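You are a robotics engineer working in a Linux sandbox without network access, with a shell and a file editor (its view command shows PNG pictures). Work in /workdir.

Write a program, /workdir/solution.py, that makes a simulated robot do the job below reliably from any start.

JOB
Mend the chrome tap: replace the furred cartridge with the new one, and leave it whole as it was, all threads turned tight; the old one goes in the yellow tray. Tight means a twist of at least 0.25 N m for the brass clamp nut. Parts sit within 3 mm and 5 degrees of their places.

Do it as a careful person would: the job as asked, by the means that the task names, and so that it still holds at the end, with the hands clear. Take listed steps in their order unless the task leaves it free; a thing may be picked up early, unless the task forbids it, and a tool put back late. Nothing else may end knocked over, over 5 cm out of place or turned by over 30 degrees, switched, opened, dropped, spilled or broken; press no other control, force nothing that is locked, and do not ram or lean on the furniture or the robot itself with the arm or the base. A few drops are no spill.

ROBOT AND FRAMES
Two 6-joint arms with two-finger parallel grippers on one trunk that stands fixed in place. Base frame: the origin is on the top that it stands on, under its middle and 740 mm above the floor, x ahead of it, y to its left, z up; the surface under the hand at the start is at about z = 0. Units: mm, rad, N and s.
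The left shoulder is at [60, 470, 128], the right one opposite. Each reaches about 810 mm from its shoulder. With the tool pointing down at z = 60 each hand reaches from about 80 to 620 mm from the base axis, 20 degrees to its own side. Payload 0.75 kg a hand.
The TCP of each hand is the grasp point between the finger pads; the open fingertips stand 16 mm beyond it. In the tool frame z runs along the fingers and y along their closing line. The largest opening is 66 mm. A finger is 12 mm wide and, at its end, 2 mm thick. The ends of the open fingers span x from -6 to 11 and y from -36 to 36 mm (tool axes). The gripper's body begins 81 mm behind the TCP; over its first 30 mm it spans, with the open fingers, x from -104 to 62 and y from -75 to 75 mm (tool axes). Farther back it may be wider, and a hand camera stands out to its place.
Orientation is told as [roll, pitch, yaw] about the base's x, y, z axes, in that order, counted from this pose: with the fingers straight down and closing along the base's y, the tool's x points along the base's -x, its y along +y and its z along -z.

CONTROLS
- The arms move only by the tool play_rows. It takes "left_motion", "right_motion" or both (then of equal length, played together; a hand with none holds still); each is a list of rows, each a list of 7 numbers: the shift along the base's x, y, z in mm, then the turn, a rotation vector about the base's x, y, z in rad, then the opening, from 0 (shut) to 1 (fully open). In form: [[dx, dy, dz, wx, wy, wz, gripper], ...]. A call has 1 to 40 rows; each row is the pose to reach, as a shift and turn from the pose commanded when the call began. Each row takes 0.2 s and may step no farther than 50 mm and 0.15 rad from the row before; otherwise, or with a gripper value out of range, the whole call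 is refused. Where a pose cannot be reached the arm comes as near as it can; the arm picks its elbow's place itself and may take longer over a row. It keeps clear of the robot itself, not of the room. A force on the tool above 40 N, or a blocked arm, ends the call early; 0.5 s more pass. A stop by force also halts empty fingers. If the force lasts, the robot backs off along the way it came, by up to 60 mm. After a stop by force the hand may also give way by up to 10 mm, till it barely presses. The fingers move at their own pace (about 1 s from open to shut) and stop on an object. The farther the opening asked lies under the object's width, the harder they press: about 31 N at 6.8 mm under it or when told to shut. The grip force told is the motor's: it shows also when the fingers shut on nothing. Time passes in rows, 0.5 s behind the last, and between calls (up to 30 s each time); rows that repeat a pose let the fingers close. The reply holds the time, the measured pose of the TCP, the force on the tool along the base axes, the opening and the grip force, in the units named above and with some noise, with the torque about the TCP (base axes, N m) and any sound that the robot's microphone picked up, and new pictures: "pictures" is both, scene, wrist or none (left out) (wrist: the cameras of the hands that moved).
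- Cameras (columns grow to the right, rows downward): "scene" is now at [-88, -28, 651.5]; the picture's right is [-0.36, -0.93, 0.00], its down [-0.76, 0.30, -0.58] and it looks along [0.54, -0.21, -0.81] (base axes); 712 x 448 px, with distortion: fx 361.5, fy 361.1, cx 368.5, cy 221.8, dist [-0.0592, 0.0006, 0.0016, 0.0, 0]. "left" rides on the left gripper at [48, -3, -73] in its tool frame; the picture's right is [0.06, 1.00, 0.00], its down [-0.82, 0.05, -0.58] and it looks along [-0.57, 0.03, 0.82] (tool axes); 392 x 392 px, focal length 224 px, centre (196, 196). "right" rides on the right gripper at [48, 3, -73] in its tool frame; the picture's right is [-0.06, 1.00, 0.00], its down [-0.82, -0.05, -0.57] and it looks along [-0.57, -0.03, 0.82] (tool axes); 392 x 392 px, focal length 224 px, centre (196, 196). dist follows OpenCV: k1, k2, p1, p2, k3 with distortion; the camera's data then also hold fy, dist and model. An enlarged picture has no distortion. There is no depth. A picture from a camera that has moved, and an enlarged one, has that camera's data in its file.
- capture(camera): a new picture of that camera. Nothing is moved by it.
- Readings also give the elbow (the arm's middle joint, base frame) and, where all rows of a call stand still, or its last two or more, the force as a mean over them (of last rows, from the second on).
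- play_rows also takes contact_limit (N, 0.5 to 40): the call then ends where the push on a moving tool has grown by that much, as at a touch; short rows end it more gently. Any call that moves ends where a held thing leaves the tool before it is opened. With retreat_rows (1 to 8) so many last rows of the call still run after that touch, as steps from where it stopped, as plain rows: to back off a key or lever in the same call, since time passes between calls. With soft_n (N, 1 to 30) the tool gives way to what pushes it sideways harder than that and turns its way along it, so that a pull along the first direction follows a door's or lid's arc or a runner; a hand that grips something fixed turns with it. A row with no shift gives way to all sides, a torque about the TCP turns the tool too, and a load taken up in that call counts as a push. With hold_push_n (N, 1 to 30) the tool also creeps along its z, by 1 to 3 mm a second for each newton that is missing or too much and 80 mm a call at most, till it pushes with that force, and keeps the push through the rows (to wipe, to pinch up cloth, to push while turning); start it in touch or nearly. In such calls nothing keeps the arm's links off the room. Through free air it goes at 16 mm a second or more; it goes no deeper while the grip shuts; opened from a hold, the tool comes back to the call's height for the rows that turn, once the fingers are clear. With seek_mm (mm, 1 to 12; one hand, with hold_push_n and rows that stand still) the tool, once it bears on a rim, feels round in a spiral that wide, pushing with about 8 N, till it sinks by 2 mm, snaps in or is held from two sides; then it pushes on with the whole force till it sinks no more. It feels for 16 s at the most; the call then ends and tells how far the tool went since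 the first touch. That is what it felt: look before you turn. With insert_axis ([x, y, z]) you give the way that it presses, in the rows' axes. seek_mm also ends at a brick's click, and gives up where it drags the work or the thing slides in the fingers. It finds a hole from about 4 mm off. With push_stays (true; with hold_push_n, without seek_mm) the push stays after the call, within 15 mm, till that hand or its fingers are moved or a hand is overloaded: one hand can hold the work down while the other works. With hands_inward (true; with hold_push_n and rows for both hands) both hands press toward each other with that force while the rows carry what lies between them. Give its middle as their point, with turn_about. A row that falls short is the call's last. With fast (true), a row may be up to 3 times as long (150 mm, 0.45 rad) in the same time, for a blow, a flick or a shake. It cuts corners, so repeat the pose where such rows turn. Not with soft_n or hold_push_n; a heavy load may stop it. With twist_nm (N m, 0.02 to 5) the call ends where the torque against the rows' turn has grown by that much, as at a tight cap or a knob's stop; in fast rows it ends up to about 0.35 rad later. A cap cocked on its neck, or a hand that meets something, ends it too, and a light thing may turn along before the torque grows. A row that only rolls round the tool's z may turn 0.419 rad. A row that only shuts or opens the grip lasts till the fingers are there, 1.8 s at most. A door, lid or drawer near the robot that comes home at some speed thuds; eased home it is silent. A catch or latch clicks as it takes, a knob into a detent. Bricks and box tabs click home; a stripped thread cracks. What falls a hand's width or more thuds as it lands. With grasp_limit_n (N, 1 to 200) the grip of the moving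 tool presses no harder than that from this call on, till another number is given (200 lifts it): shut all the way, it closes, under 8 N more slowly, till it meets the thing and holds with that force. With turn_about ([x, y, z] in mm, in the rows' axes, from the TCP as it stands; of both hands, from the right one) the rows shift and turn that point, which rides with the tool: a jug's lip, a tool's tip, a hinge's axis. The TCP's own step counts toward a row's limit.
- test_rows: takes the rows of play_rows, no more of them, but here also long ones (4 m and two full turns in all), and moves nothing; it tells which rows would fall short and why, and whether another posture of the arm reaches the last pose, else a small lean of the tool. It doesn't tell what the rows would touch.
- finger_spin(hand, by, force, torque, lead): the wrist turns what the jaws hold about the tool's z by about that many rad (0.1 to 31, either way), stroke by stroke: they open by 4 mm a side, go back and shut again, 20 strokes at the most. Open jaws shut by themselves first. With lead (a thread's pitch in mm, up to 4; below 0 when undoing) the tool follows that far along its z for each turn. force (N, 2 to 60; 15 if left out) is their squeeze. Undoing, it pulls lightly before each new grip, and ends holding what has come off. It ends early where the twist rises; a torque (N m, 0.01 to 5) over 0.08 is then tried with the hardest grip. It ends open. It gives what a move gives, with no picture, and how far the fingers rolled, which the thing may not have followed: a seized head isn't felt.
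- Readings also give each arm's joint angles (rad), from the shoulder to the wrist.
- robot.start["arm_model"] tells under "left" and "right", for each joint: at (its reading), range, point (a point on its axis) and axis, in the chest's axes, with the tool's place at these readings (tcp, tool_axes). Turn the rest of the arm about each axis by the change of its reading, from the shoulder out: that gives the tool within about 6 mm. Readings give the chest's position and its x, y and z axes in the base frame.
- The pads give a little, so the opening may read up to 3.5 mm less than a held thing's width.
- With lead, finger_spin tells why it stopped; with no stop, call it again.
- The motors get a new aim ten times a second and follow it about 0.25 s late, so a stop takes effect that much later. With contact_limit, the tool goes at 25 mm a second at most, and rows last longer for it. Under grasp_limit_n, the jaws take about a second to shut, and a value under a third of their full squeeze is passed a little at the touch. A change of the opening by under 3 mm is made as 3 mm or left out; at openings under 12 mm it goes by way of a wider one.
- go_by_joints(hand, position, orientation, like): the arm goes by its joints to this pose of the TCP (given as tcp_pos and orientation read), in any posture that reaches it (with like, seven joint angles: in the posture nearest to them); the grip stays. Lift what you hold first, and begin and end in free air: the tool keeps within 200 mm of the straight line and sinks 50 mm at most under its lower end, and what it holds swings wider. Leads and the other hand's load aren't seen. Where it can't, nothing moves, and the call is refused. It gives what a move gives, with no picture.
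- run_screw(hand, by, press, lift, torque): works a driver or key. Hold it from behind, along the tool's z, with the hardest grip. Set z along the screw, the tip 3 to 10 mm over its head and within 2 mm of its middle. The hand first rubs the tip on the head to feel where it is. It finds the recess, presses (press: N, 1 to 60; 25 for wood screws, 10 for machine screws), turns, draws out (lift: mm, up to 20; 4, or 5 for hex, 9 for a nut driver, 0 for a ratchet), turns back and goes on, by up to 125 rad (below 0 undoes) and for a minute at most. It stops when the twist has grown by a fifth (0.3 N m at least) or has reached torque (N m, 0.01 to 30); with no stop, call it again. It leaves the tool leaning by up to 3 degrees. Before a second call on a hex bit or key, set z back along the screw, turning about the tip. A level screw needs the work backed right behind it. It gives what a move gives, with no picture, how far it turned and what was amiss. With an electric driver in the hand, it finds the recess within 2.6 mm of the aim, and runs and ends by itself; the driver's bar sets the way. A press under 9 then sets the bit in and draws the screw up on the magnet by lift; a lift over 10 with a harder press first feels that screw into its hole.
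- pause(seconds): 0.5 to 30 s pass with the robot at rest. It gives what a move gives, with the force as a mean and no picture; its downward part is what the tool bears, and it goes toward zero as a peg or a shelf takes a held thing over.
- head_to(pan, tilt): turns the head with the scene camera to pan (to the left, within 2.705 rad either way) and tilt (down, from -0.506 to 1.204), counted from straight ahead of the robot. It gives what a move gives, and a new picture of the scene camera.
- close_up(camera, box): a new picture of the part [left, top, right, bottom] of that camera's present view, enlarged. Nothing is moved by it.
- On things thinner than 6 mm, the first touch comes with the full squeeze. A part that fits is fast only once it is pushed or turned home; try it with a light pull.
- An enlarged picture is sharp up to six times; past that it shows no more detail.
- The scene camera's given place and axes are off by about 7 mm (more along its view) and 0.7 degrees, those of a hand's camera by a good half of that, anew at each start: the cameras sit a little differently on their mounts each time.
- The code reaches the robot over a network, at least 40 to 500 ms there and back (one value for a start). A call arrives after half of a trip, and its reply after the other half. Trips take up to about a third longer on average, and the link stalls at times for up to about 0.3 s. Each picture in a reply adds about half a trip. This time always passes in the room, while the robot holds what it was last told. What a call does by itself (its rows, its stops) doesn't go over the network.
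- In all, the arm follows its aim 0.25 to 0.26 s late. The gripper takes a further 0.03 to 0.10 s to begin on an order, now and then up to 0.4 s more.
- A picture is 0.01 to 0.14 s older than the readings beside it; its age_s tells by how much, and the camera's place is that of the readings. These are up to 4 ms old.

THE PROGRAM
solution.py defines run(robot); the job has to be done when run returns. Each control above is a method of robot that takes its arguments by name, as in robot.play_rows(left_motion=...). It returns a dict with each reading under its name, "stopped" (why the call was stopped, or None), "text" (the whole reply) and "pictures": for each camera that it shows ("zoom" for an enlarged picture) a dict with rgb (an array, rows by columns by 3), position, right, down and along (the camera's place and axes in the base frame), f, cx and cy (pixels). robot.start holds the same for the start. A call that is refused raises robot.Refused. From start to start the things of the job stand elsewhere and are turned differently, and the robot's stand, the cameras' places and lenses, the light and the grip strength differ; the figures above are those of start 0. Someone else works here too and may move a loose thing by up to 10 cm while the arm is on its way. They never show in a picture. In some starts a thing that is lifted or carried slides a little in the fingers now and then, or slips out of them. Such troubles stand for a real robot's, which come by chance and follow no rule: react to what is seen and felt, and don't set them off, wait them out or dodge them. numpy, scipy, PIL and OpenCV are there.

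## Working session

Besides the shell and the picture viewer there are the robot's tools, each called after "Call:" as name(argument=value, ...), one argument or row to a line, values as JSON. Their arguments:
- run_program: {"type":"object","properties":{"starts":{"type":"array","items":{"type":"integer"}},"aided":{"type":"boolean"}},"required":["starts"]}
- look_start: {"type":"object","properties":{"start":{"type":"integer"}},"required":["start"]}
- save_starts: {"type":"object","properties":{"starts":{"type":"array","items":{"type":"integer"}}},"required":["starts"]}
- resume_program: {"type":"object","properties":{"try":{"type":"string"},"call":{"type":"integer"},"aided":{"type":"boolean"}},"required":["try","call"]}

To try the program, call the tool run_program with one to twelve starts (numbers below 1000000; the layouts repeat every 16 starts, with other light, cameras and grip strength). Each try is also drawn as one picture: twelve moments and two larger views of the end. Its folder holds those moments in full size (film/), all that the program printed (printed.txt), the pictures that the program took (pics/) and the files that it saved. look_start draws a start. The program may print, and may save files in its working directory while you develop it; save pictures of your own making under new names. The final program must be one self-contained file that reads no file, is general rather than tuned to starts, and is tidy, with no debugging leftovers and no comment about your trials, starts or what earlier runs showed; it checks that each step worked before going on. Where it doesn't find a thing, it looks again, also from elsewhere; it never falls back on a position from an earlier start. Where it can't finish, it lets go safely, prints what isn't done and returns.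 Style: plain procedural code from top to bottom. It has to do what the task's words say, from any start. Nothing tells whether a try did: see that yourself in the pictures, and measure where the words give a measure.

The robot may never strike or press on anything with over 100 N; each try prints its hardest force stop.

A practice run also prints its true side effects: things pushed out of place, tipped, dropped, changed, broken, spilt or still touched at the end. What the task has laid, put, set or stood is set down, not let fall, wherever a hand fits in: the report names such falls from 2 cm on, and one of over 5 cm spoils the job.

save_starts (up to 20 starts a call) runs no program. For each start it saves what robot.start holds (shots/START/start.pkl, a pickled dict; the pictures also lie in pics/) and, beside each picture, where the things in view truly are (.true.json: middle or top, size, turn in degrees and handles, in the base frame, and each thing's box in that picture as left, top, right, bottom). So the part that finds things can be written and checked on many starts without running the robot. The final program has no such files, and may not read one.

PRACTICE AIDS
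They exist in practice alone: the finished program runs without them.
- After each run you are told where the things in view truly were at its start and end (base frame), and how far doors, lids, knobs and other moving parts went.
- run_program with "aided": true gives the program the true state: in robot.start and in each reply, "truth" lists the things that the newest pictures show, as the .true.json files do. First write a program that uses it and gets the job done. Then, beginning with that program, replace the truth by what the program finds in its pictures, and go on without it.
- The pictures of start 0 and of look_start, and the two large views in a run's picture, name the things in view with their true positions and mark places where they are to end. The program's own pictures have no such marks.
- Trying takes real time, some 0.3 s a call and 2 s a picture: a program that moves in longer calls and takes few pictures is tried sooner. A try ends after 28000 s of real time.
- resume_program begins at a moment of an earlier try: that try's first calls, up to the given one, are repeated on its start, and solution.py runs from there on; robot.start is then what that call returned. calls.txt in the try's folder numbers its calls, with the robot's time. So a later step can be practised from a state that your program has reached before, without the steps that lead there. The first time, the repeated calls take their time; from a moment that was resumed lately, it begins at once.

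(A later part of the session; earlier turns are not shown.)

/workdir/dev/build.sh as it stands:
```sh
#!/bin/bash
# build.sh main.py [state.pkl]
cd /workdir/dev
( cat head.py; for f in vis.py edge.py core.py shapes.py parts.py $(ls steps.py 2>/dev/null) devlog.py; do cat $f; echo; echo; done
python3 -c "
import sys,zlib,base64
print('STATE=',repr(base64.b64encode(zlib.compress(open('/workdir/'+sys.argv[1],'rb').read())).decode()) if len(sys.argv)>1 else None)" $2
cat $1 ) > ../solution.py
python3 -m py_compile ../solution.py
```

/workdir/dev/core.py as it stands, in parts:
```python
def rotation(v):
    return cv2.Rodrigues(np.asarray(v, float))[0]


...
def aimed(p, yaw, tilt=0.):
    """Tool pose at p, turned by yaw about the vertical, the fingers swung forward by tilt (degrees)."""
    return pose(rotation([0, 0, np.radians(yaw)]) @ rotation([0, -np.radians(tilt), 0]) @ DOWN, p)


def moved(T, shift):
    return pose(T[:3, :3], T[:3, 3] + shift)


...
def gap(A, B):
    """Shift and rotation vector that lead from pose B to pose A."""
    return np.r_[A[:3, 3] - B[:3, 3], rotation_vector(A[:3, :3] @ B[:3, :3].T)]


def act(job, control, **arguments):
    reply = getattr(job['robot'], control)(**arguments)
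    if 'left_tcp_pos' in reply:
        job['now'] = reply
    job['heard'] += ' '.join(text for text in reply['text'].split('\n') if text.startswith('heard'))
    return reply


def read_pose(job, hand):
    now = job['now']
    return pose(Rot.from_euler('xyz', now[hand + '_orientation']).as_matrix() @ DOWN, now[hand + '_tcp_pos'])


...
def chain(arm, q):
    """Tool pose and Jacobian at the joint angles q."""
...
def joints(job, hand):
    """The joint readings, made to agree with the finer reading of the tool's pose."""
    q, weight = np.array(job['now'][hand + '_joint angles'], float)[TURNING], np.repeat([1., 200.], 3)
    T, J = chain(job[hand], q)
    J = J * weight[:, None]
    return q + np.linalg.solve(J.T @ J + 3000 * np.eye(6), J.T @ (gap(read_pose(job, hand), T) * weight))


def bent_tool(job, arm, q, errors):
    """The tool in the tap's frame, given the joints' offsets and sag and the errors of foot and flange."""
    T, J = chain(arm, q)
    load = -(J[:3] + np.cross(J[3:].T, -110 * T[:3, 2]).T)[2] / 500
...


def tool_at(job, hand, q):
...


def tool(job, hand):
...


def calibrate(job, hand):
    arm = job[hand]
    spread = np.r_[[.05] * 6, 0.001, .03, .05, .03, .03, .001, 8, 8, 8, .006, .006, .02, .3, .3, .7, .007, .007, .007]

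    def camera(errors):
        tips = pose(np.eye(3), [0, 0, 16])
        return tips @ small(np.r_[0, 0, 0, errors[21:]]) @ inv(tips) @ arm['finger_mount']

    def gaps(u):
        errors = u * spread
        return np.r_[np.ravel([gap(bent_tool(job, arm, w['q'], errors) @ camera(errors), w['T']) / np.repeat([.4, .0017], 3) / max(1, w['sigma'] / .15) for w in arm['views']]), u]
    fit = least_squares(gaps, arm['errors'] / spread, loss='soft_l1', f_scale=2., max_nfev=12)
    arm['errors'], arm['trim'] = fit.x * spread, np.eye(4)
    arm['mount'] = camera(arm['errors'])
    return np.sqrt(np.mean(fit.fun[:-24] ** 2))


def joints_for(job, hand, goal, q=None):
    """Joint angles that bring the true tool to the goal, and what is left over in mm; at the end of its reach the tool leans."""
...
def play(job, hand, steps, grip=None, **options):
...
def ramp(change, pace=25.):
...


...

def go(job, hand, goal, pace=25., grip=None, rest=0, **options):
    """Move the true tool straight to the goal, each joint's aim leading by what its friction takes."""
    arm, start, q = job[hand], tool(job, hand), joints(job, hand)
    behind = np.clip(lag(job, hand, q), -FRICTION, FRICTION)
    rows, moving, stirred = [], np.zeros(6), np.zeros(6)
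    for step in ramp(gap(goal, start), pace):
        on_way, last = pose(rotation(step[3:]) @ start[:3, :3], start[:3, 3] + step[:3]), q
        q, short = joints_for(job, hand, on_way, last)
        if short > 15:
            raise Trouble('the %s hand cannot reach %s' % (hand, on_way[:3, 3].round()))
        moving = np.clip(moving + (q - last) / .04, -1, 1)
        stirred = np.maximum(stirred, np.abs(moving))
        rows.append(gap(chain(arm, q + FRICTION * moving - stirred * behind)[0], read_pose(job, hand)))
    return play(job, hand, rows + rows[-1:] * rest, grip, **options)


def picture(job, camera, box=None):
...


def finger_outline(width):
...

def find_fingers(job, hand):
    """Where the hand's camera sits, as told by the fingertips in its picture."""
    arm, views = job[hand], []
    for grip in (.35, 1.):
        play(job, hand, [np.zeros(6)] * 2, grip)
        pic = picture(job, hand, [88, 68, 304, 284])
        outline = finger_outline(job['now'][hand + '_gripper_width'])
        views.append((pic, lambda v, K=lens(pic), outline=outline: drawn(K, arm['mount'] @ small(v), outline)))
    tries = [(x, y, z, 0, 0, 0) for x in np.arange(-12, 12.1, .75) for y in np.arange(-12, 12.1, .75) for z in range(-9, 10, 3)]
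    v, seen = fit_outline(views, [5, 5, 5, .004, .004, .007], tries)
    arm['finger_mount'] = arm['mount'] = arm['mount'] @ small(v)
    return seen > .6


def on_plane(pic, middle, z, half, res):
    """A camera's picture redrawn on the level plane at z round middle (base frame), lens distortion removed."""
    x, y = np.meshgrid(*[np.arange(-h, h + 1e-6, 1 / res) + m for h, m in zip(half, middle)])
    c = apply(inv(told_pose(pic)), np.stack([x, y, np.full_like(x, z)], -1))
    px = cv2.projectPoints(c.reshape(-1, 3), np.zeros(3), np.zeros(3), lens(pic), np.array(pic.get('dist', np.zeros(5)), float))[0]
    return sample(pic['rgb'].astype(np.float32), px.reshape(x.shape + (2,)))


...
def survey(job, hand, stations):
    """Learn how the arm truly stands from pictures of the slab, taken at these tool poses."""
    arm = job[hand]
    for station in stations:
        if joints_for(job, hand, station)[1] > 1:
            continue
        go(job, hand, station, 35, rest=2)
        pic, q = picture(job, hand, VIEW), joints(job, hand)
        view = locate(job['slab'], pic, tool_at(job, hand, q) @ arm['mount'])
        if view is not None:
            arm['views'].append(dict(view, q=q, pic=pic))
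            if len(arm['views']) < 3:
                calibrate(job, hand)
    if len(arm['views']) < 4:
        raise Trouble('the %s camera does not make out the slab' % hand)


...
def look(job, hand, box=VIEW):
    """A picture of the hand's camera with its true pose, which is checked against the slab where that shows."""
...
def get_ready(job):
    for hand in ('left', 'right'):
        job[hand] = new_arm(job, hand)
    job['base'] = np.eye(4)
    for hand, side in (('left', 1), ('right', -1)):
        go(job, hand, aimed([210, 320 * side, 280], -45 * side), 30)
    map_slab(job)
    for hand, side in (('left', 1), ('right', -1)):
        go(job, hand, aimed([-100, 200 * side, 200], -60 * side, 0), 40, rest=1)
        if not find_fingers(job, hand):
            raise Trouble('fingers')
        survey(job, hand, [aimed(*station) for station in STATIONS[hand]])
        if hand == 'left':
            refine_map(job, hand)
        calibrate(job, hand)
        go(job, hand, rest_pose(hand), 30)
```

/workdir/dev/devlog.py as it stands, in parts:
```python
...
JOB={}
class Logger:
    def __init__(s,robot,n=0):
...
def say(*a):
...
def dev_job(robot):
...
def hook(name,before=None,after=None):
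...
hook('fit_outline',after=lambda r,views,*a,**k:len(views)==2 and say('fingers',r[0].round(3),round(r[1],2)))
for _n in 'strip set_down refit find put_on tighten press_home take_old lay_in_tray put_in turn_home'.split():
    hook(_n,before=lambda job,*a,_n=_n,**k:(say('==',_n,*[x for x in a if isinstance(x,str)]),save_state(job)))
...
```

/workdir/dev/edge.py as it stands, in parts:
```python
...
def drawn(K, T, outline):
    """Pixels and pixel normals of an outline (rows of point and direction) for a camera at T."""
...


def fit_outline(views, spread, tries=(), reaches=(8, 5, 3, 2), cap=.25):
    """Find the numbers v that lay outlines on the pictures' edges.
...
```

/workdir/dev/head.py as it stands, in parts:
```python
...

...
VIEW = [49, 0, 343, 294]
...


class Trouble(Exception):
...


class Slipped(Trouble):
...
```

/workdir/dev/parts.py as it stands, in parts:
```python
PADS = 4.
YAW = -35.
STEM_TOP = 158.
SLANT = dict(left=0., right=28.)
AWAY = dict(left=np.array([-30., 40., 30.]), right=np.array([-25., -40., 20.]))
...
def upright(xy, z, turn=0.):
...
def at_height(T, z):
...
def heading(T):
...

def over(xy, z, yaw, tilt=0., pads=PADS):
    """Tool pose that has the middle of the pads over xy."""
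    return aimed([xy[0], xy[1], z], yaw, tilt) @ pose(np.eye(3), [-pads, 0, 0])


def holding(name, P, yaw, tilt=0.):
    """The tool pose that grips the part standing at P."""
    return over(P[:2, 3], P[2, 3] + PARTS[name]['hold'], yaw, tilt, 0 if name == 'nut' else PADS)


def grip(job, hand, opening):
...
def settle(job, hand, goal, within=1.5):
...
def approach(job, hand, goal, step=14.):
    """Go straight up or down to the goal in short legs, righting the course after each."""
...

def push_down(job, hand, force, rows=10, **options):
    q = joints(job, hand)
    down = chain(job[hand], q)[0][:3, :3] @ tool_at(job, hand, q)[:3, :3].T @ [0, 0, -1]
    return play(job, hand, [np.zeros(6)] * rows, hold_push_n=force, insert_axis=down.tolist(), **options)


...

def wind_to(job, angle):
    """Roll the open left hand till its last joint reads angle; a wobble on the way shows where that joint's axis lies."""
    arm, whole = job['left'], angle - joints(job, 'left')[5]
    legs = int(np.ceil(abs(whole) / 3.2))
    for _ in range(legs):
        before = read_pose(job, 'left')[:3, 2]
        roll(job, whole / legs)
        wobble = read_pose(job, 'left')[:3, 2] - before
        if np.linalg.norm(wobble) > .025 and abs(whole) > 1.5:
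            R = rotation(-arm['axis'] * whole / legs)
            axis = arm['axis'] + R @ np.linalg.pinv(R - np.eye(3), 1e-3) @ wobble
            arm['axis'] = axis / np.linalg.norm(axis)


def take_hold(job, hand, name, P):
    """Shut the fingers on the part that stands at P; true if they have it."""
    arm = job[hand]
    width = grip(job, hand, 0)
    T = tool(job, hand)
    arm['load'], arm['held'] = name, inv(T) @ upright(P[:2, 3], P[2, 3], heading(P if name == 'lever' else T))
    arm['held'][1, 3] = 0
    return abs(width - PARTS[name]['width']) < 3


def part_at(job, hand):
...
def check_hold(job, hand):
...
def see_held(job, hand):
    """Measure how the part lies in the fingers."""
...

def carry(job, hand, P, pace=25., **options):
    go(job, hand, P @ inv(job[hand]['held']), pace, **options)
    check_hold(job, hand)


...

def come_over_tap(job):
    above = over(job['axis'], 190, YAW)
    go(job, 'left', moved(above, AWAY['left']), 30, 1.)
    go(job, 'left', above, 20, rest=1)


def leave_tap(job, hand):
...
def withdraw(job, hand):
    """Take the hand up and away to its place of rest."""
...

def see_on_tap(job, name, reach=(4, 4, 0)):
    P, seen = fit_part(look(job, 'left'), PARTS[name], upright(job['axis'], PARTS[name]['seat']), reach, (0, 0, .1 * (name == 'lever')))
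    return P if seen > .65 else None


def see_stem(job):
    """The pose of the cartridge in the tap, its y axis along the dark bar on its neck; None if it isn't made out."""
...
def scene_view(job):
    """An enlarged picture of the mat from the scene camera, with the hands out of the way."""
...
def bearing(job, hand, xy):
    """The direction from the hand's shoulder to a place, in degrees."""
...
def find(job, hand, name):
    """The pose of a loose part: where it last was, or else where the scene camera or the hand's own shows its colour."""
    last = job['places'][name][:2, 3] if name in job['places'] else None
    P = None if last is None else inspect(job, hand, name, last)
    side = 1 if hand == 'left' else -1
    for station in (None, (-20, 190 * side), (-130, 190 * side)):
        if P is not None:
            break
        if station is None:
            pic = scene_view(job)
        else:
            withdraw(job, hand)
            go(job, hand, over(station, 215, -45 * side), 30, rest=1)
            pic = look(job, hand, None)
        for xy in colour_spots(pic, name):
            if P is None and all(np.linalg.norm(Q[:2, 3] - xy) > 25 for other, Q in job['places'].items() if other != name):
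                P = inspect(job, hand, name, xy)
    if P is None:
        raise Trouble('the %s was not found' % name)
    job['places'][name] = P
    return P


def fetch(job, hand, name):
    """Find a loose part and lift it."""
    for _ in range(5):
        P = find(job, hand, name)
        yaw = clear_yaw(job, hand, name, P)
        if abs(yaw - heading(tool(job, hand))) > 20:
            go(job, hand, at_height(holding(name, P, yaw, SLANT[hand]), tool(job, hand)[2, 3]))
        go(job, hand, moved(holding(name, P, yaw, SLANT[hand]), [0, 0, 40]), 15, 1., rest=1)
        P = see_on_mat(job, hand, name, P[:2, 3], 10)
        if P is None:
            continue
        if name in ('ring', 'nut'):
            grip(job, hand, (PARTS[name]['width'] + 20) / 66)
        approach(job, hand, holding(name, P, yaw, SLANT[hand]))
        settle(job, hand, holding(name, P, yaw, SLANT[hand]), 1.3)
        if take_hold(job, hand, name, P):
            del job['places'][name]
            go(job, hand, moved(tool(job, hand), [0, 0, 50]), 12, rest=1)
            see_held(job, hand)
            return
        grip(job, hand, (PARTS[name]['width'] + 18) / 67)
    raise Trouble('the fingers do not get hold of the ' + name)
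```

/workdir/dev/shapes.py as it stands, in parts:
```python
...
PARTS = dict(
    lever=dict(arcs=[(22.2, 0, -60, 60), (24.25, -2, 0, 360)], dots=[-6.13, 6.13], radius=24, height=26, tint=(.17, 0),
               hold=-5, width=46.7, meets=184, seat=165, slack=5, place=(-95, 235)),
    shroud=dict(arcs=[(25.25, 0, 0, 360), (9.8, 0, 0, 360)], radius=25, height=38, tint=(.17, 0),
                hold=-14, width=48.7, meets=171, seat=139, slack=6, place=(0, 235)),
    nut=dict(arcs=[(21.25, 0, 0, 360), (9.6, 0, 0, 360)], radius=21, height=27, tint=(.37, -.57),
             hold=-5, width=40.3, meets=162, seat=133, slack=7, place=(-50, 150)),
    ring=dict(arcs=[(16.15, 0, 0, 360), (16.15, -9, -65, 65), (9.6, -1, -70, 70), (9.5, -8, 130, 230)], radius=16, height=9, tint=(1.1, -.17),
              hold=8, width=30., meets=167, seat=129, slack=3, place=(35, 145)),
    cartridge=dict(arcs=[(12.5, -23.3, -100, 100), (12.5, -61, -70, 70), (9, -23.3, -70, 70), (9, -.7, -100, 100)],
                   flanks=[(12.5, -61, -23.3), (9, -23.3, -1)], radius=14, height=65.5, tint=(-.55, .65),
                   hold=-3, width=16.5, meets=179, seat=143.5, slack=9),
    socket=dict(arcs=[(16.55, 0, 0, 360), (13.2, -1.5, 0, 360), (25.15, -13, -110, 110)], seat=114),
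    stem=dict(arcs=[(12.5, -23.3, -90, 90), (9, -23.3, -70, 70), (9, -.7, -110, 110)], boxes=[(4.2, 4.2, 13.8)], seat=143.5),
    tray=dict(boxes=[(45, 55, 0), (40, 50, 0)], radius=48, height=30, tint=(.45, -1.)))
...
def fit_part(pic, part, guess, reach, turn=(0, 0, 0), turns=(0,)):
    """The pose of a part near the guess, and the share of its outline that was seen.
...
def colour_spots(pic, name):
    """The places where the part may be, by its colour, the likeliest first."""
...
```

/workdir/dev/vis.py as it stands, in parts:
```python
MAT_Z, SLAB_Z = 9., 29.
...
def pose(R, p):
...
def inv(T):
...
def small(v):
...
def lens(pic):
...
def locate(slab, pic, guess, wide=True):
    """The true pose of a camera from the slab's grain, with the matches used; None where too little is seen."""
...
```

```bash
cd /workdir/dev; mkdir -p old/v31; cp head.py vis.py edge.py core.py shapes.py parts.py steps.py devlog.py old/v31/
python3 - <<'EOF'
import re
s=open('core.py').read()
s=s.replace('''def go(job, hand, goal, pace=25., grip=None, rest=0, **options):''','''def go(job, hand, goal, pace=25., grip=None):''')
s=s.replace('''    return play(job, hand, rows + rows[-1:] * rest, grip, **options)
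''','''    play(job, hand, rows, grip)


def row_for(job, hand, change):
    """The row that moves the true tool by a small shift and turn."""
    arm, here = job[hand], tool(job, hand)
    q = joints_for(job, hand, pose(rotation(change[3:]) @ here[:3, :3], here[:3, 3] + change[:3]))[0]
    return gap(chain(arm, q)[0], chain(arm, joints(job, hand))[0])
''')
s=s.replace('''        go(job, hand, station, 35, rest=2)
        pic, q''','''        go(job, hand, station, 35)
        act(job, 'pause', seconds=.5)
        pic, q''')
s=s.replace('''    arm = job[hand]
    pic, q = picture(job, hand, box), joints(job, hand)
    view = locate(job['slab'], pic, tool_at(job, hand, q) @ arm['mount'], False) if box is VIEW else None
    if view is not None and view['sigma'] < .3:
        trim = gap(view['T'] @ inv(bent_tool(job, arm, q, arm['errors']) @ arm['mount']), np.eye(4))
        arm['trim'] = small(trim)
    pic['T'] = tool_at(job, hand, q) @ arm['mount']
    return pic
''','''    act(job, 'pause', seconds=.5)
    arm, pic = job[hand], picture(job, hand, box)
    reckoned = bent_tool(job, arm, joints(job, hand), arm['errors'])
    view = locate(job['slab'], pic, tool(job, hand) @ arm['mount'], False) if box is VIEW else None
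    if view is not None and view['sigma'] < (.7 if np.hypot(*reckoned[:2, 3]) < 40 else .3):
        arm['trim'] = small(gap(view['T'] @ inv(reckoned @ arm['mount']), np.eye(4)))
    pic['T'] = tool(job, hand) @ arm['mount']
    return pic
''')
s=s.replace('''        go(job, hand, aimed([-100, 200 * side, 200], -60 * side, 0), 40, rest=1)
        if not find_fingers(job, hand):
            raise Trouble('fingers')
''','''        find_fingers(job, hand, [aimed([x, 200 * side, 200], yaw * side) for x, yaw in ((-100, -60), (-150, -10), (-60, -90))])
''')
a=s.index('def find_fingers');b=s.index('def on_plane')
s=s[:a]+'''def find_fingers(job, hand, stations):
    """Learn where the hand's camera sits from the fingertips in its picture, seen at one of these tool poses."""
    arm = job[hand]
    tries = [(x, y, z, 0, 0, 0) for x in np.arange(-12, 12.1, .75) for y in np.arange(-12, 12.1, .75) for z in range(-12, 13, 3)]
    for station in stations:
        go(job, hand, station, 40)
        views = []
        for opening in (.35, 1.):
            play(job, hand, [np.zeros(6)] * 2, opening)
            pic = picture(job, hand, [88, 68, 304, 284])
            outline = finger_outline(job['now'][hand + '_gripper_width'])
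            views.append((pic, lambda v, K=lens(pic), outline=outline: drawn(K, arm['mount'] @ small(v), outline)))
        v, seen = fit_outline(views, [5, 5, 5, .004, .004, .007], tries)
        if seen > .7:
            arm['finger_mount'] = arm['mount'] = arm['mount'] @ small(v)
            return
    raise Trouble('the %s camera does not make out its fingers' % hand)


'''+s[b:]
open('core.py','w').write(s)

s=open('shapes.py').read()
s=s.replace('''    socket=dict(arcs=[(16.55, 0, 0, 360), (13.2, -1.5, 0, 360), (25.15, -13, -110, 110)], seat=114),
''','')
s=s.replace("meets=184, seat=165,","meets=184, guided=174, seat=165,").replace("meets=171, seat=139,","meets=171, guided=142, seat=139,")
s=s.replace("meets=162, seat=133,","meets=162, guided=139, seat=133,").replace("meets=167, seat=129,","meets=160, guided=147, seat=129,").replace("meets=179, seat=143.5,","meets=179, guided=168, seat=143.5,")
open('shapes.py','w').write(s)

s=open('parts.py').read()
s=s.replace(', rest=1','')
s=s.replace('''def over(xy, z, yaw, tilt=0., pads=PADS):''','''def over(xy, z, yaw, tilt=0.):''').replace('[-pads, 0, 0]','[-PADS, 0, 0]').replace(", yaw, tilt, 0 if name == 'nut' else PADS)",", yaw, tilt)")
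a=s.index('def push_down');b=s.index('def wind_to')
s=s[:a]+'''def creep(job, hand, goal, step=2.5):
    """Go straight up or down to the goal in small steps, righting the course at each; false if something is in the way."""
    way, least, idle = np.sign(gap(goal, tool(job, hand))[2]), np.inf, 0
    while True:
        miss = gap(goal, tool(job, hand))
        rest, resisted = way * miss[2], -way * job['now'][hand + '_contact_force'][2] > 8.5 + way
        least, idle = (rest, 0) if rest < least - 1 else (least, idle + 1)
        if rest < 1 or idle > (1 if resisted else 7):
            return rest < 1
        stride = min(step, rest + 1.5) * np.clip(1.8 - 2 * np.hypot(*miss[:2]) / step, .4, 1)
        play(job, hand, [row_for(job, hand, np.r_[.7 * np.clip(miss[:2], -3, 3), way * stride, np.clip(.4 * miss[3:], -.02, .02)])])


def push_down(job, hand, force, rows=10):
    down = row_for(job, hand, np.array([0, 0, -10., 0, 0, 0]))[:3]
    play(job, hand, [np.zeros(6)] * rows, hold_push_n=force, insert_axis=(down / np.linalg.norm(down)).tolist())


def roll(job, angle, pitch=0., pace=.4, **options):
    """Roll the left hand about its own axis, or the held part's, anticlockwise from above and along a thread of this pitch."""
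    up, n = -job['left']['axis'], int(np.ceil(abs(angle) / pace))
    if job['left']['grip'] == 0:
        options['turn_about'] = (PADS * read_pose(job, 'left')[:3, 0]).tolist()
    return play(job, 'left', [np.r_[up * pitch / (2 * np.pi), up] * angle * (i + 1) / n for i in range(n)], **options)['stopped'] or ''


'''+s[b:]
s=s.replace('''    arm['held'][1, 3] = 0
    return abs''','''    arm['held'][1, 3] = 0
    job['places'].pop(name, None)
    return abs''')
a=s.index('def carry');b=s.index('def come_over_tap')
s=s[:a]+'''def carrying(job, hand, P):
    """The tool pose that has the held part at P."""
    return P @ inv(job[hand]['held'])


def carry(job, hand, P, pace=25.):
    go(job, hand, carrying(job, hand, P), pace)
    check_hold(job, hand)


def lift_clear(job, hand):
    """Lift the held part straight up till it is clear of the tap."""
    name, start = job[hand]['load'], tool(job, hand)
    part = PARTS[name]
    clear = part['meets'] + 15 if name == 'cartridge' else STEM_TOP + part['height'] + 12
    for _ in range(3):
        offset = tool(job, hand)[2, 3] - part_at(job, hand)[2, 3]
        if part_at(job, hand)[2, 3] < part['meets'] - 3:
            creep(job, hand, at_height(start, part['meets'] + offset), 5)
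        if part_at(job, hand)[2, 3] < clear:
            approach(job, hand, at_height(start, clear + offset))
        see_held(job, hand)
        if part_at(job, hand)[2, 3] > clear - 6:
            return
    raise Slipped('the %s does not lift off' % name)


def push_home(job, hand, turn):
    """Lower the held part over the tap's axis till it is on its seat, or nearly; false if it will not go."""
    part, tilt = PARTS[job[hand]['load']], job[hand]['held'][0, 2]
    for offset in ((0, 0), (0, 0), (.8, .6), (-.8, -.6), (.6, -.8), (-.6, .8)):
        xy = job['axis'] + offset
        carry(job, hand, upright(xy, part['meets'] + 16, turn), 7)
        see_held(job, hand)
        if creep(job, hand, carrying(job, hand, upright(xy, part['guided'], turn))) or part_at(job, hand)[2, 3] < part['guided'] + 3:
            push_down(job, hand, 8)
        see_held(job, hand)
        P = part_at(job, hand)
        if P[2, 3] < part['seat'] + part['slack'] and P[2, 2] > .99:
            return True
        approach(job, hand, moved(tool(job, hand), [0, 0, part['meets'] + 14 - P[2, 3]]))
        if abs(job[hand]['held'][0, 2] - tilt) > .14:
            break
    return False


def let_go(job, hand):
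    """Open the hand and raise it; fingers that are shut on nothing rise first."""
    if job['now'][hand + '_gripper_width'] > 5:
        grip(job, hand, 1)
    approach(job, hand, at_height(tool(job, hand), max(190, tool(job, hand)[2, 3])), 25)
    if job[hand]['grip'] < 1:
        grip(job, hand, 1)
    if hand == 'left' and abs(joints(job, hand)[5] - .4) > 1.5:
        wind_to(job, .4)


'''+s[b:]
s=s.replace('''def see_on_tap(job, name, reach=(4, 4, 0)):
    P, seen = fit_part(look(job, 'left'), PARTS[name], upright(job['axis'], PARTS[name]['seat']), reach, (0, 0, .1 * (name == 'lever')))
    return P if seen > .65 else None
''','''def see_on_tap(job, name, rise):
    """The pose of a part on the tap, at most rise above its seat; None if it is not made out from any of three sides."""
    guess = upright(job['axis'], PARTS[name]['seat'] + .4 * rise)
    for yaw in (YAW, YAW - 25, YAW + 25):
        go(job, 'left', over(job['axis'], 190, yaw), 20, 1.)
        P, seen = fit_part(look(job, 'left'), PARTS[name], guess, (3, 3, .6 * rise), (0, 0, .1 * (name == 'lever')))
        if seen > .65:
            return P
    return None
''')
s=s.replace('''    above = over(job['axis'], 190, YAW)
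    go(job, 'left', moved(above, AWAY['left']), 30, 1.)
    go(job, 'left', above, 20)
''','''    go(job, 'left', moved(over(job['axis'], 190, YAW), AWAY['left']), 30, 1.)
''').replace('def come_over_tap','def come_near_tap')
s=s.replace('''            del job['places'][name]
''','')
s=s.replace('''        grip(job, hand, (PARTS[name]['width'] + 18) / 67)
''','''        job['places'][name] = P
        grip(job, hand, (PARTS[name]['width'] + 18) / 67)
''')
open('parts.py','w').write(s)
EOF
cat > steps.py <<'EOF'
def regrip_nut(job, top, angle):
    """Open, wind the last joint to angle and take the nut, whose top is at this height."""
    P = upright(job['axis'], top)
    for _ in range(3):
        if job['now']['left_gripper_width'] < 30:
            let_go(job, 'left')
            go(job, 'left', over(job['axis'], 190, YAW), 15)
            approach(job, 'left', holding('nut', P, YAW))
        grip(job, 'left', 1)
        settle(job, 'left', moved(holding('nut', P, heading(tool(job, 'left'))), [0, 0, 5]), 3)
        wind_to(job, angle)
        settle(job, 'left', holding('nut', P, heading(tool(job, 'left'))))
        if take_hold(job, 'left', 'nut', P):
            return
    raise Slipped('the fingers do not get hold of the nut')


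def unscrew(job, top):
    for _ in range(9):
        regrip_nut(job, top, -2.6)
        if roll(job, 5.2, PITCH):
            continue
        top = min(top + 1.25, THREAD_START)
        if top > THREAD_START - .5 and creep(job, 'left', moved(tool(job, 'left'), [0, 0, 12])):
            see_held(job, 'left')
            if part_at(job, 'left')[2, 3] > THREAD_START + 5:
                return
    raise Trouble('the nut does not come off its thread')


def take_off(job, name, P, attempt):
    part, goal = PARTS[name], holding(name, P, YAW, 20 * (name == 'lever'))
    if name == 'lever' or abs(heading(tool(job, 'left')) - YAW) > 10:
        go(job, 'left', at_height(goal, 190), 15)
    approach(job, 'left', goal)
    if name == 'nut':
        unscrew(job, P[2, 3])
    else:
        settle(job, 'left', goal)
        if not take_hold(job, 'left', name, P):
            raise Slipped('the fingers missed the ' + name)
    if name == 'lever':
        play(job, 'left', [np.array([0, 0, 45 + 10 * attempt, 0, 0, 0])], fast=attempt > 0)
        see_held(job, 'left')
        if part_at(job, 'left')[2, 3] < part['seat'] + 10:
            raise Slipped('the lever stayed on its stem')
    lift_clear(job, 'left')


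def set_down(job, name):
    """Take the part in the left hand from over the tap to its place on the mat."""
    part = PARTS[name]
    turn = 0 if name == 'lever' else YAW
    leave_tap(job, 'left')
    if abs(joints(job, 'left')[5] - .4) > 1.5:
        roll(job, .4 - joints(job, 'left')[5])
    P = upright(part['place'], MAT_Z + part['height'], turn)
    carry(job, 'left', upright(BESIDE, 165 + part['height'], turn), 30)
    carry(job, 'left', moved(P, [0, 0, 70]), 30)
    carry(job, 'left', moved(P, [0, 0, 22]), 15)
    see_held(job, 'left')
    creep(job, 'left', carrying(job, 'left', moved(P, [0, 0, -1])), 5)
    job['places'][name] = at_height(part_at(job, 'left'), P[2, 3])
    grip(job, 'left', 1)
    go(job, 'left', moved(tool(job, 'left'), [0, 0, 80]), 20)
    go(job, 'left', over(BESIDE, 200, YAW), 30)


def strip(job, name, disturbed=False):
    """Take a part off the tap and lay it on the mat."""
    for attempt in range(6):
        come_near_tap(job)
        P = see_on_tap(job, name, 14 if attempt or disturbed else 0)
        if P is None and name in job['places']:
            return leave_tap(job, 'left')
        if P is None:
            raise Trouble('the %s is not to be seen on the tap' % name)
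        if name in ('shroud', 'nut') and not (attempt or disturbed):
            job['axis'] = P[:2, 3]
        try:
            take_off(job, name, P, attempt)
            return set_down(job, name)
        except Slipped:
            let_go(job, 'left')
    raise Trouble('the %s does not come off' % name)


def put_on(job, name):
    """Take the part in the left hand from the mat down on to the tap; false if it had to go back to the mat."""
    part = PARTS[name]
    turn = 0 if name == 'lever' else YAW
    clear = upright(job['axis'], STEM_TOP + part['height'] + 13, turn)
    carry(job, 'left', upright(BESIDE, 165 + part['height'], turn), 30)
    carry(job, 'left', moved(clear, AWAY['left']), 30)
    see_held(job, 'left')
    carry(job, 'left', clear, 12)
    if push_home(job, 'left', turn):
        return True
    lift_clear(job, 'left')
    set_down(job, name)
    return False


def tighten(job):
    """Run the nut down its thread, then turn it on slowly till it resists with well over the twist asked for."""
    rolled = 0.
    for stroke in range(10):
        regrip_nut(job, max(PARTS['nut']['seat'], THREAD_START - rolled * PITCH / (2 * np.pi)), 2.6)
        if not stroke:
            push_down(job, 'left', 4, 3)
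        start, fast = joints(job, 'left')[5], rolled < 11
        stop = roll(job, -5.2 if fast else -3.9, PITCH, .4 if fast else .1, twist_nm=.25)
        rolled += start - joints(job, 'left')[5]
        if 'torque' in stop and rolled > 11:
            break
    else:
        raise Slipped('the nut does not run down its thread')
    for attempt in range(6):
        regrip_nut(job, PARTS['nut']['seat'], .5 + .13 * attempt)
        if 'torque' in roll(job, -.5, pace=.025, twist_nm=TIGHT):
            return
    raise Slipped('the nut does not come tight')


def press_home(job, name):
    """Press the shroud or the lever down with the fingertips till it snaps in."""
    above = over(job['axis'], PARTS[name]['seat'] + 26, YAW)
    for attempt in range(4):
        if 'snap' in job['heard']:
            return
        grip(job, 'left', .45)
        approach(job, 'left', above)
        settle(job, 'left', above, 2)
        push_down(job, 'left', 30 if attempt else 24, 12)
        if attempt > 1 and 'snap' not in job['heard']:
            play(job, 'left', ramp(np.array([0, 0, -24., 0, 0, 0]), 3))
        approach(job, 'left', over(job['axis'], 193, YAW), 25)
    if 'snap' not in job['heard']:
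        raise Slipped('the %s does not snap in' % name)


def check_seat(job, name, slack):
    P = see_on_tap(job, name, 14)
    if P is None or P[2, 3] > PARTS[name]['seat'] + slack or abs(heading(P)) > 4.5:
        raise Slipped('the %s does not sit on the tap as it should' % name)


def refit(job, name):
    """Put a part back on the tap and make it fast."""
    for _ in range(5):
        try:
            fetch(job, 'left', name)
            job['heard'] = ''
            if not put_on(job, name):
                continue
            if name == 'nut':
                tighten(job)
            let_go(job, 'left')
            if name in ('shroud', 'lever'):
                check_seat(job, name, PARTS[name]['slack'] + 2)
                press_home(job, name)
            check_seat(job, name, 2.5)
            return leave_tap(job, 'left')
        except Slipped:
            let_go(job, 'left')
            strip(job, name, True)
    raise Trouble('the %s does not go back on to the tap' % name)


def find_tray(job):
    pic = scene_view(job)
    fits = [fit_part(pic, PARTS['tray'], upright(xy, 39), (35, 35, 0), (0, 0, .05), range(-90, 90, 6)) for xy in colour_spots(pic, 'tray')[:2]]
    if not fits:
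        raise Trouble('the yellow tray was not found')
    return max(fits, key=lambda fit: fit[1])[0]


def take_old(job):
    P = upright(job['axis'], PARTS['cartridge']['seat'])
    usual = bearing(job, 'right', job['axis'])
    go(job, 'right', moved(over(job['axis'], 190, usual, 35), 2 * AWAY['right']), 30, 1.)
    for yaw in (usual, usual - 10, usual + 10):
        go(job, 'right', over(job['axis'], 190, yaw, 35), 20)
        if fit_part(look(job, 'right'), PARTS['stem'], P, (4, 4, 4), (0, 0, .03))[1] > .55:
            break
    else:
        raise Trouble('the old cartridge is not to be seen in the tap')
    approach(job, 'right', holding('cartridge', P, yaw, 35))
    settle(job, 'right', holding('cartridge', P, yaw, 35))
    if not take_hold(job, 'right', 'cartridge', P):
        raise Slipped('the fingers missed the old cartridge')
    lift_clear(job, 'right')
    leave_tap(job, 'right')


def lying_in(tray):
    return upright(tray[:2, 3], 50.5, 110 + heading(tray)) @ small([16, 0, 0, 0, np.radians(65), 0])


def lay_in_tray(job, tray):
    for _ in range(3):
        carry(job, 'right', upright([-100, -150], 190, 70), 30)
        carry(job, 'right', moved(lying_in(tray), [0, 0, 75]), 30)
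        see_held(job, 'right')
        tray, seen = fit_part(look(job, 'right', None), PARTS['tray'], tray, (20, 20, 0), (0, 0, .05))
        if seen > .33:
            break
        tray = find_tray(job)
    else:
        raise Trouble('the yellow tray is not where it seemed to be')
    carry(job, 'right', moved(lying_in(tray), [0, 0, 25]), 12)
    carry(job, 'right', moved(lying_in(tray), [0, 0, 10]), 8)
    push_down(job, 'right', 4, 8)
    grip(job, 'right', .55)
    go(job, 'right', moved(tool(job, 'right'), [0, 0, 90]), 15)


def remove_old(job):
    for _ in range(4):
        tray = find_tray(job)
        try:
            take_old(job)
            return lay_in_tray(job, tray)
        except Slipped:
            let_go(job, 'right')
    raise Trouble('the old cartridge does not come out')


def put_in(job):
    yaw = bearing(job, 'right', job['axis'])
    clear = upright(job['axis'], PARTS['cartridge']['meets'] + 18, yaw)
    carry(job, 'right', moved(clear, 2 * AWAY['right']), 30)
    carry(job, 'right', clear, 15)
    see_held(job, 'right')
    if not (push_home(job, 'right', yaw) or push_home(job, 'right', yaw - 10)):
        raise Trouble('the new cartridge does not go into the tap')
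    let_go(job, 'right')
    withdraw(job, 'right')


def turn_home(job):
    """Turn the new cartridge till its tongue drops into the slot."""
    come_near_tap(job)
    yaw, pushes = YAW, 0
    for attempt in range(8):
        go(job, 'left', over(job['axis'], 188, yaw), 15)
        P = see_stem(job)
        if P is None:
            yaw = YAW + 15 * (-1) ** attempt
            continue
        off = (heading(P) + 90) % 180 - 90
        if pushes and P[2, 3] < 145 + 1.5 * pushes and abs(off) < 2.5 + pushes / 2:
            return leave_tap(job, 'left')
        goal = over(job['axis'], 144, yaw)
        approach(job, 'left', goal)
        settle(job, 'left', goal, 1.2)
        grip(job, 'left', 0)
        roll(job, np.radians(-off), pace=.2)
        push_down(job, 'left', 5, 6)
        pushes += 1
        let_go(job, 'left')
    raise Trouble('the new cartridge does not drop into its slot')
EOF
sed -i 's/^STEM_TOP = 158./STEM_TOP = 158.\nTHREAD_START = 137.5\nPITCH = 1.5\nTIGHT = .4\nBESIDE = (-30, 110)/' parts.py
cat > m1.py <<'EOF'
def run(robot):
    job=dev_job(robot)
    try:
        get_ready(job)
        for name in ('lever','shroud','nut','ring'): strip(job,name)
        remove_old(job);fetch(job,'right','cartridge');put_in(job);turn_home(job)
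        for name in ('ring','nut','shroud','lever'): refit(job,name)
        withdraw(job,'left')
        print('done')
    except Exception as e:
        say(traceback.format_exc()[-600:]);print('FAILED',job['robot'].n,repr(e))
        picture(job,'scene')
EOF
cat >> devlog.py <<'EOF'
def _creep(r,job,h,goal,*a):
    say('  creep',r,job['robot'].n-JOB['n0'],'calls, miss',gap(goal,tool(job,h))[:3].round(1),'Fz',job['now'][h+'_contact_force'][2])
hook('creep',before=lambda *a:JOB.update(n0=JOB['robot'].n),after=_creep)
def _slip(self,*a):
    Exception.__init__(self,*a);say('!! SLIPPED',*a)
Slipped.__init__=_slip
EOF
sed -i "s/'strip set_down refit find put_on tighten press_home take_old lay_in_tray put_in turn_home'/'strip set_down refit find put_on tighten press_home remove_old lay_in_tray put_in turn_home'/" devlog.py
./build.sh m1.py && grep -n "rest=\|come_over\|line_up\|pads" ../solution.py
```

```text
557:# height of the pads' middle, width what the gripper reads on it.
680:    """Tool pose that has the middle of the pads over xy."""
```

```bash
cd /workdir/dev; sed -i "s/ + slack or abs(heading(P)) > 4.5:/ + slack:/" steps.py; ./build.sh m1.py
```

```text
(no output)
```

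Call:
run_program(
  starts=[6,8,11,15],
  aided=true,
)

```text
start 6: the program ran to its end; ended at 763 s after 602 calls; force stops 0; side effects: none; picture: runs/033_start6/film.png
truly, at the start (base frame, mm): new cartridge middle [453.0, -109.0, 49.0], turned -140.0 degrees; chrome shroud middle [390.0, 40.0, 120.0], turned -90.0 degrees; chrome tap lever middle [357.0, 40.0, 152.0], turned -90.0 degrees; yellow tray top [250.0, -175.0, 13.0], turned -90.0 degrees; yellow tray middle [250.0, -175.0, 24.0], turned -90.0 degrees; mixer tap body middle [344.0, 40.0, 62.0], turned -90.0 degrees; plumbing job board middle [350.0, 40.0, 14.0], turned -90.0 degrees; tap leaflet middle [620.0, 40.0, 133.0], turned -90.0 degrees
truly, at the end (base frame, mm): chrome shroud middle [389.0, 41.0, 120.0], turned -89.0 degrees; chrome tap lever middle [356.0, 41.0, 152.0], turned -90.0 degrees; furred cartridge middle [250.0, -180.0, 26.0], turned 21.0 degrees; yellow tray top [250.0, -175.0, 13.0], turned -90.0 degrees; yellow tray middle [250.0, -175.0, 24.0], turned -90.0 degrees; mixer tap body middle [343.0, 41.0, 62.0], turned -90.0 degrees; plumbing job board middle [350.0, 40.0, 14.0], turned -90.0 degrees; tap leaflet middle [620.0, 40.0, 133.0], turned -90.0 degrees
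done

start 8: the program ran to its end; ended at 742 s after 591 calls; force stops 0; side effects: none; picture: runs/033_start8/film.png
truly, at the start (base frame, mm): new cartridge middle [364.0, -189.0, 49.0], turned -81.0 degrees; chrome shroud middle [390.0, 40.0, 120.0], turned -90.0 degrees; chrome tap lever middle [357.0, 40.0, 152.0], turned -90.0 degrees; yellow tray top [250.0, -175.0, 13.0], turned -90.0 degrees; yellow tray middle [250.0, -175.0, 24.0], turned -90.0 degrees; mixer tap body middle [344.0, 40.0, 62.0], turned -90.0 degrees; plumbing job board middle [350.0, 40.0, 14.0], turned -90.0 degrees; tap leaflet middle [625.0, 46.0, 133.0], turned -90.0 degrees
truly, at the end (base frame, mm): chrome shroud middle [389.0, 41.0, 120.0], turned -83.0 degrees; chrome tap lever middle [356.0, 41.0, 152.0], turned -91.0 degrees; furred cartridge middle [253.0, -181.0, 26.0], turned 18.0 degrees; yellow tray top [250.0, -175.0, 13.0], turned -90.0 degrees; yellow tray middle [250.0, -175.0, 24.0], turned -90.0 degrees; mixer tap body middle [343.0, 41.0, 62.0], turned -90.0 degrees; plumbing job board middle [350.0, 40.0, 14.0], turned -90.0 degrees; tap leaflet middle [625.0, 46.0, 133.0], turned -90.0 degrees
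done

start 11: the program ran to its end; ended at 715 s after 576 calls; force stops 0; side effects: none; picture: runs/033_start11/film.png
truly, at the start (base frame, mm): new cartridge middle [486.0, -128.0, 49.0], turned -165.0 degrees; chrome shroud middle [390.0, 40.0, 120.0], turned -90.0 degrees; chrome tap lever middle [357.0, 40.0, 152.0], turned -90.0 degrees; yellow tray top [250.0, -175.0, 13.0], turned -90.0 degrees; yellow tray middle [250.0, -175.0, 24.0], turned -90.0 degrees; mixer tap body middle [344.0, 40.0, 62.0], turned -90.0 degrees; plumbing job board middle [350.0, 40.0, 14.0], turned -90.0 degrees; tap leaflet middle [620.0, 40.0, 133.0], turned -90.0 degrees
truly, at the end (base frame, mm): chrome shroud middle [390.0, 41.0, 120.0], turned -89.0 degrees; chrome tap lever middle [357.0, 42.0, 152.0], turned -91.0 degrees; furred cartridge middle [247.0, -182.0, 26.0], turned 19.0 degrees; yellow tray top [250.0, -175.0, 13.0], turned -90.0 degrees; yellow tray middle [250.0, -175.0, 24.0], turned -90.0 degrees; mixer tap body middle [344.0, 41.0, 62.0], turned -90.0 degrees; plumbing job board middle [350.0, 40.0, 14.0], turned -90.0 degrees; tap leaflet middle [620.0, 40.0, 133.0], turned -90.0 degrees
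done

start 15: the program ran to its end; ended at 736 s after 608 calls; force stops 0; side effects: none; picture: runs/033_start15/film.png
truly, at the start (base frame, mm): new cartridge middle [367.0, -124.0, 49.0], turned -20.0 degrees; chrome shroud middle [390.0, 40.0, 120.0], turned -90.0 degrees; chrome tap lever middle [357.0, 40.0, 152.0], turned -90.0 degrees; yellow tray top [250.0, -175.0, 13.0], turned -90.0 degrees; yellow tray middle [250.0, -175.0, 24.0], turned -90.0 degrees; mixer tap body middle [344.0, 40.0, 62.0], turned -90.0 degrees; plumbing job board middle [350.0, 40.0, 14.0], turned -90.0 degrees; green work shorts middle [111.0, 795.0, 33.0], its own corners (two of the hem, then the upper outer ends) [[59.0, 803.0, 1.0], [64.0, 686.0, 1.0], [172.0, 672.0, 3.0], [199.0, 821.0, 3.0]], the middle of its top edge [128.0, 716.0, 1.0], 18% lying open; tap leaflet middle [623.0, 23.0, 133.0], turned -90.0 degrees
truly, at the end (base frame, mm): chrome shroud middle [389.0, 41.0, 120.0], turned -89.0 degrees; chrome tap lever middle [356.0, 42.0, 152.0], turned -91.0 degrees; furred cartridge middle [254.0, -180.0, 26.0], turned 19.0 degrees; yellow tray top [250.0, -175.0, 13.0], turned -90.0 degrees; yellow tray middle [250.0, -175.0, 24.0], turned -90.0 degrees; mixer tap body middle [343.0, 41.0, 62.0], turned -90.0 degrees; plumbing job board middle [350.0, 40.0, 14.0], turned -90.0 degrees
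done
```

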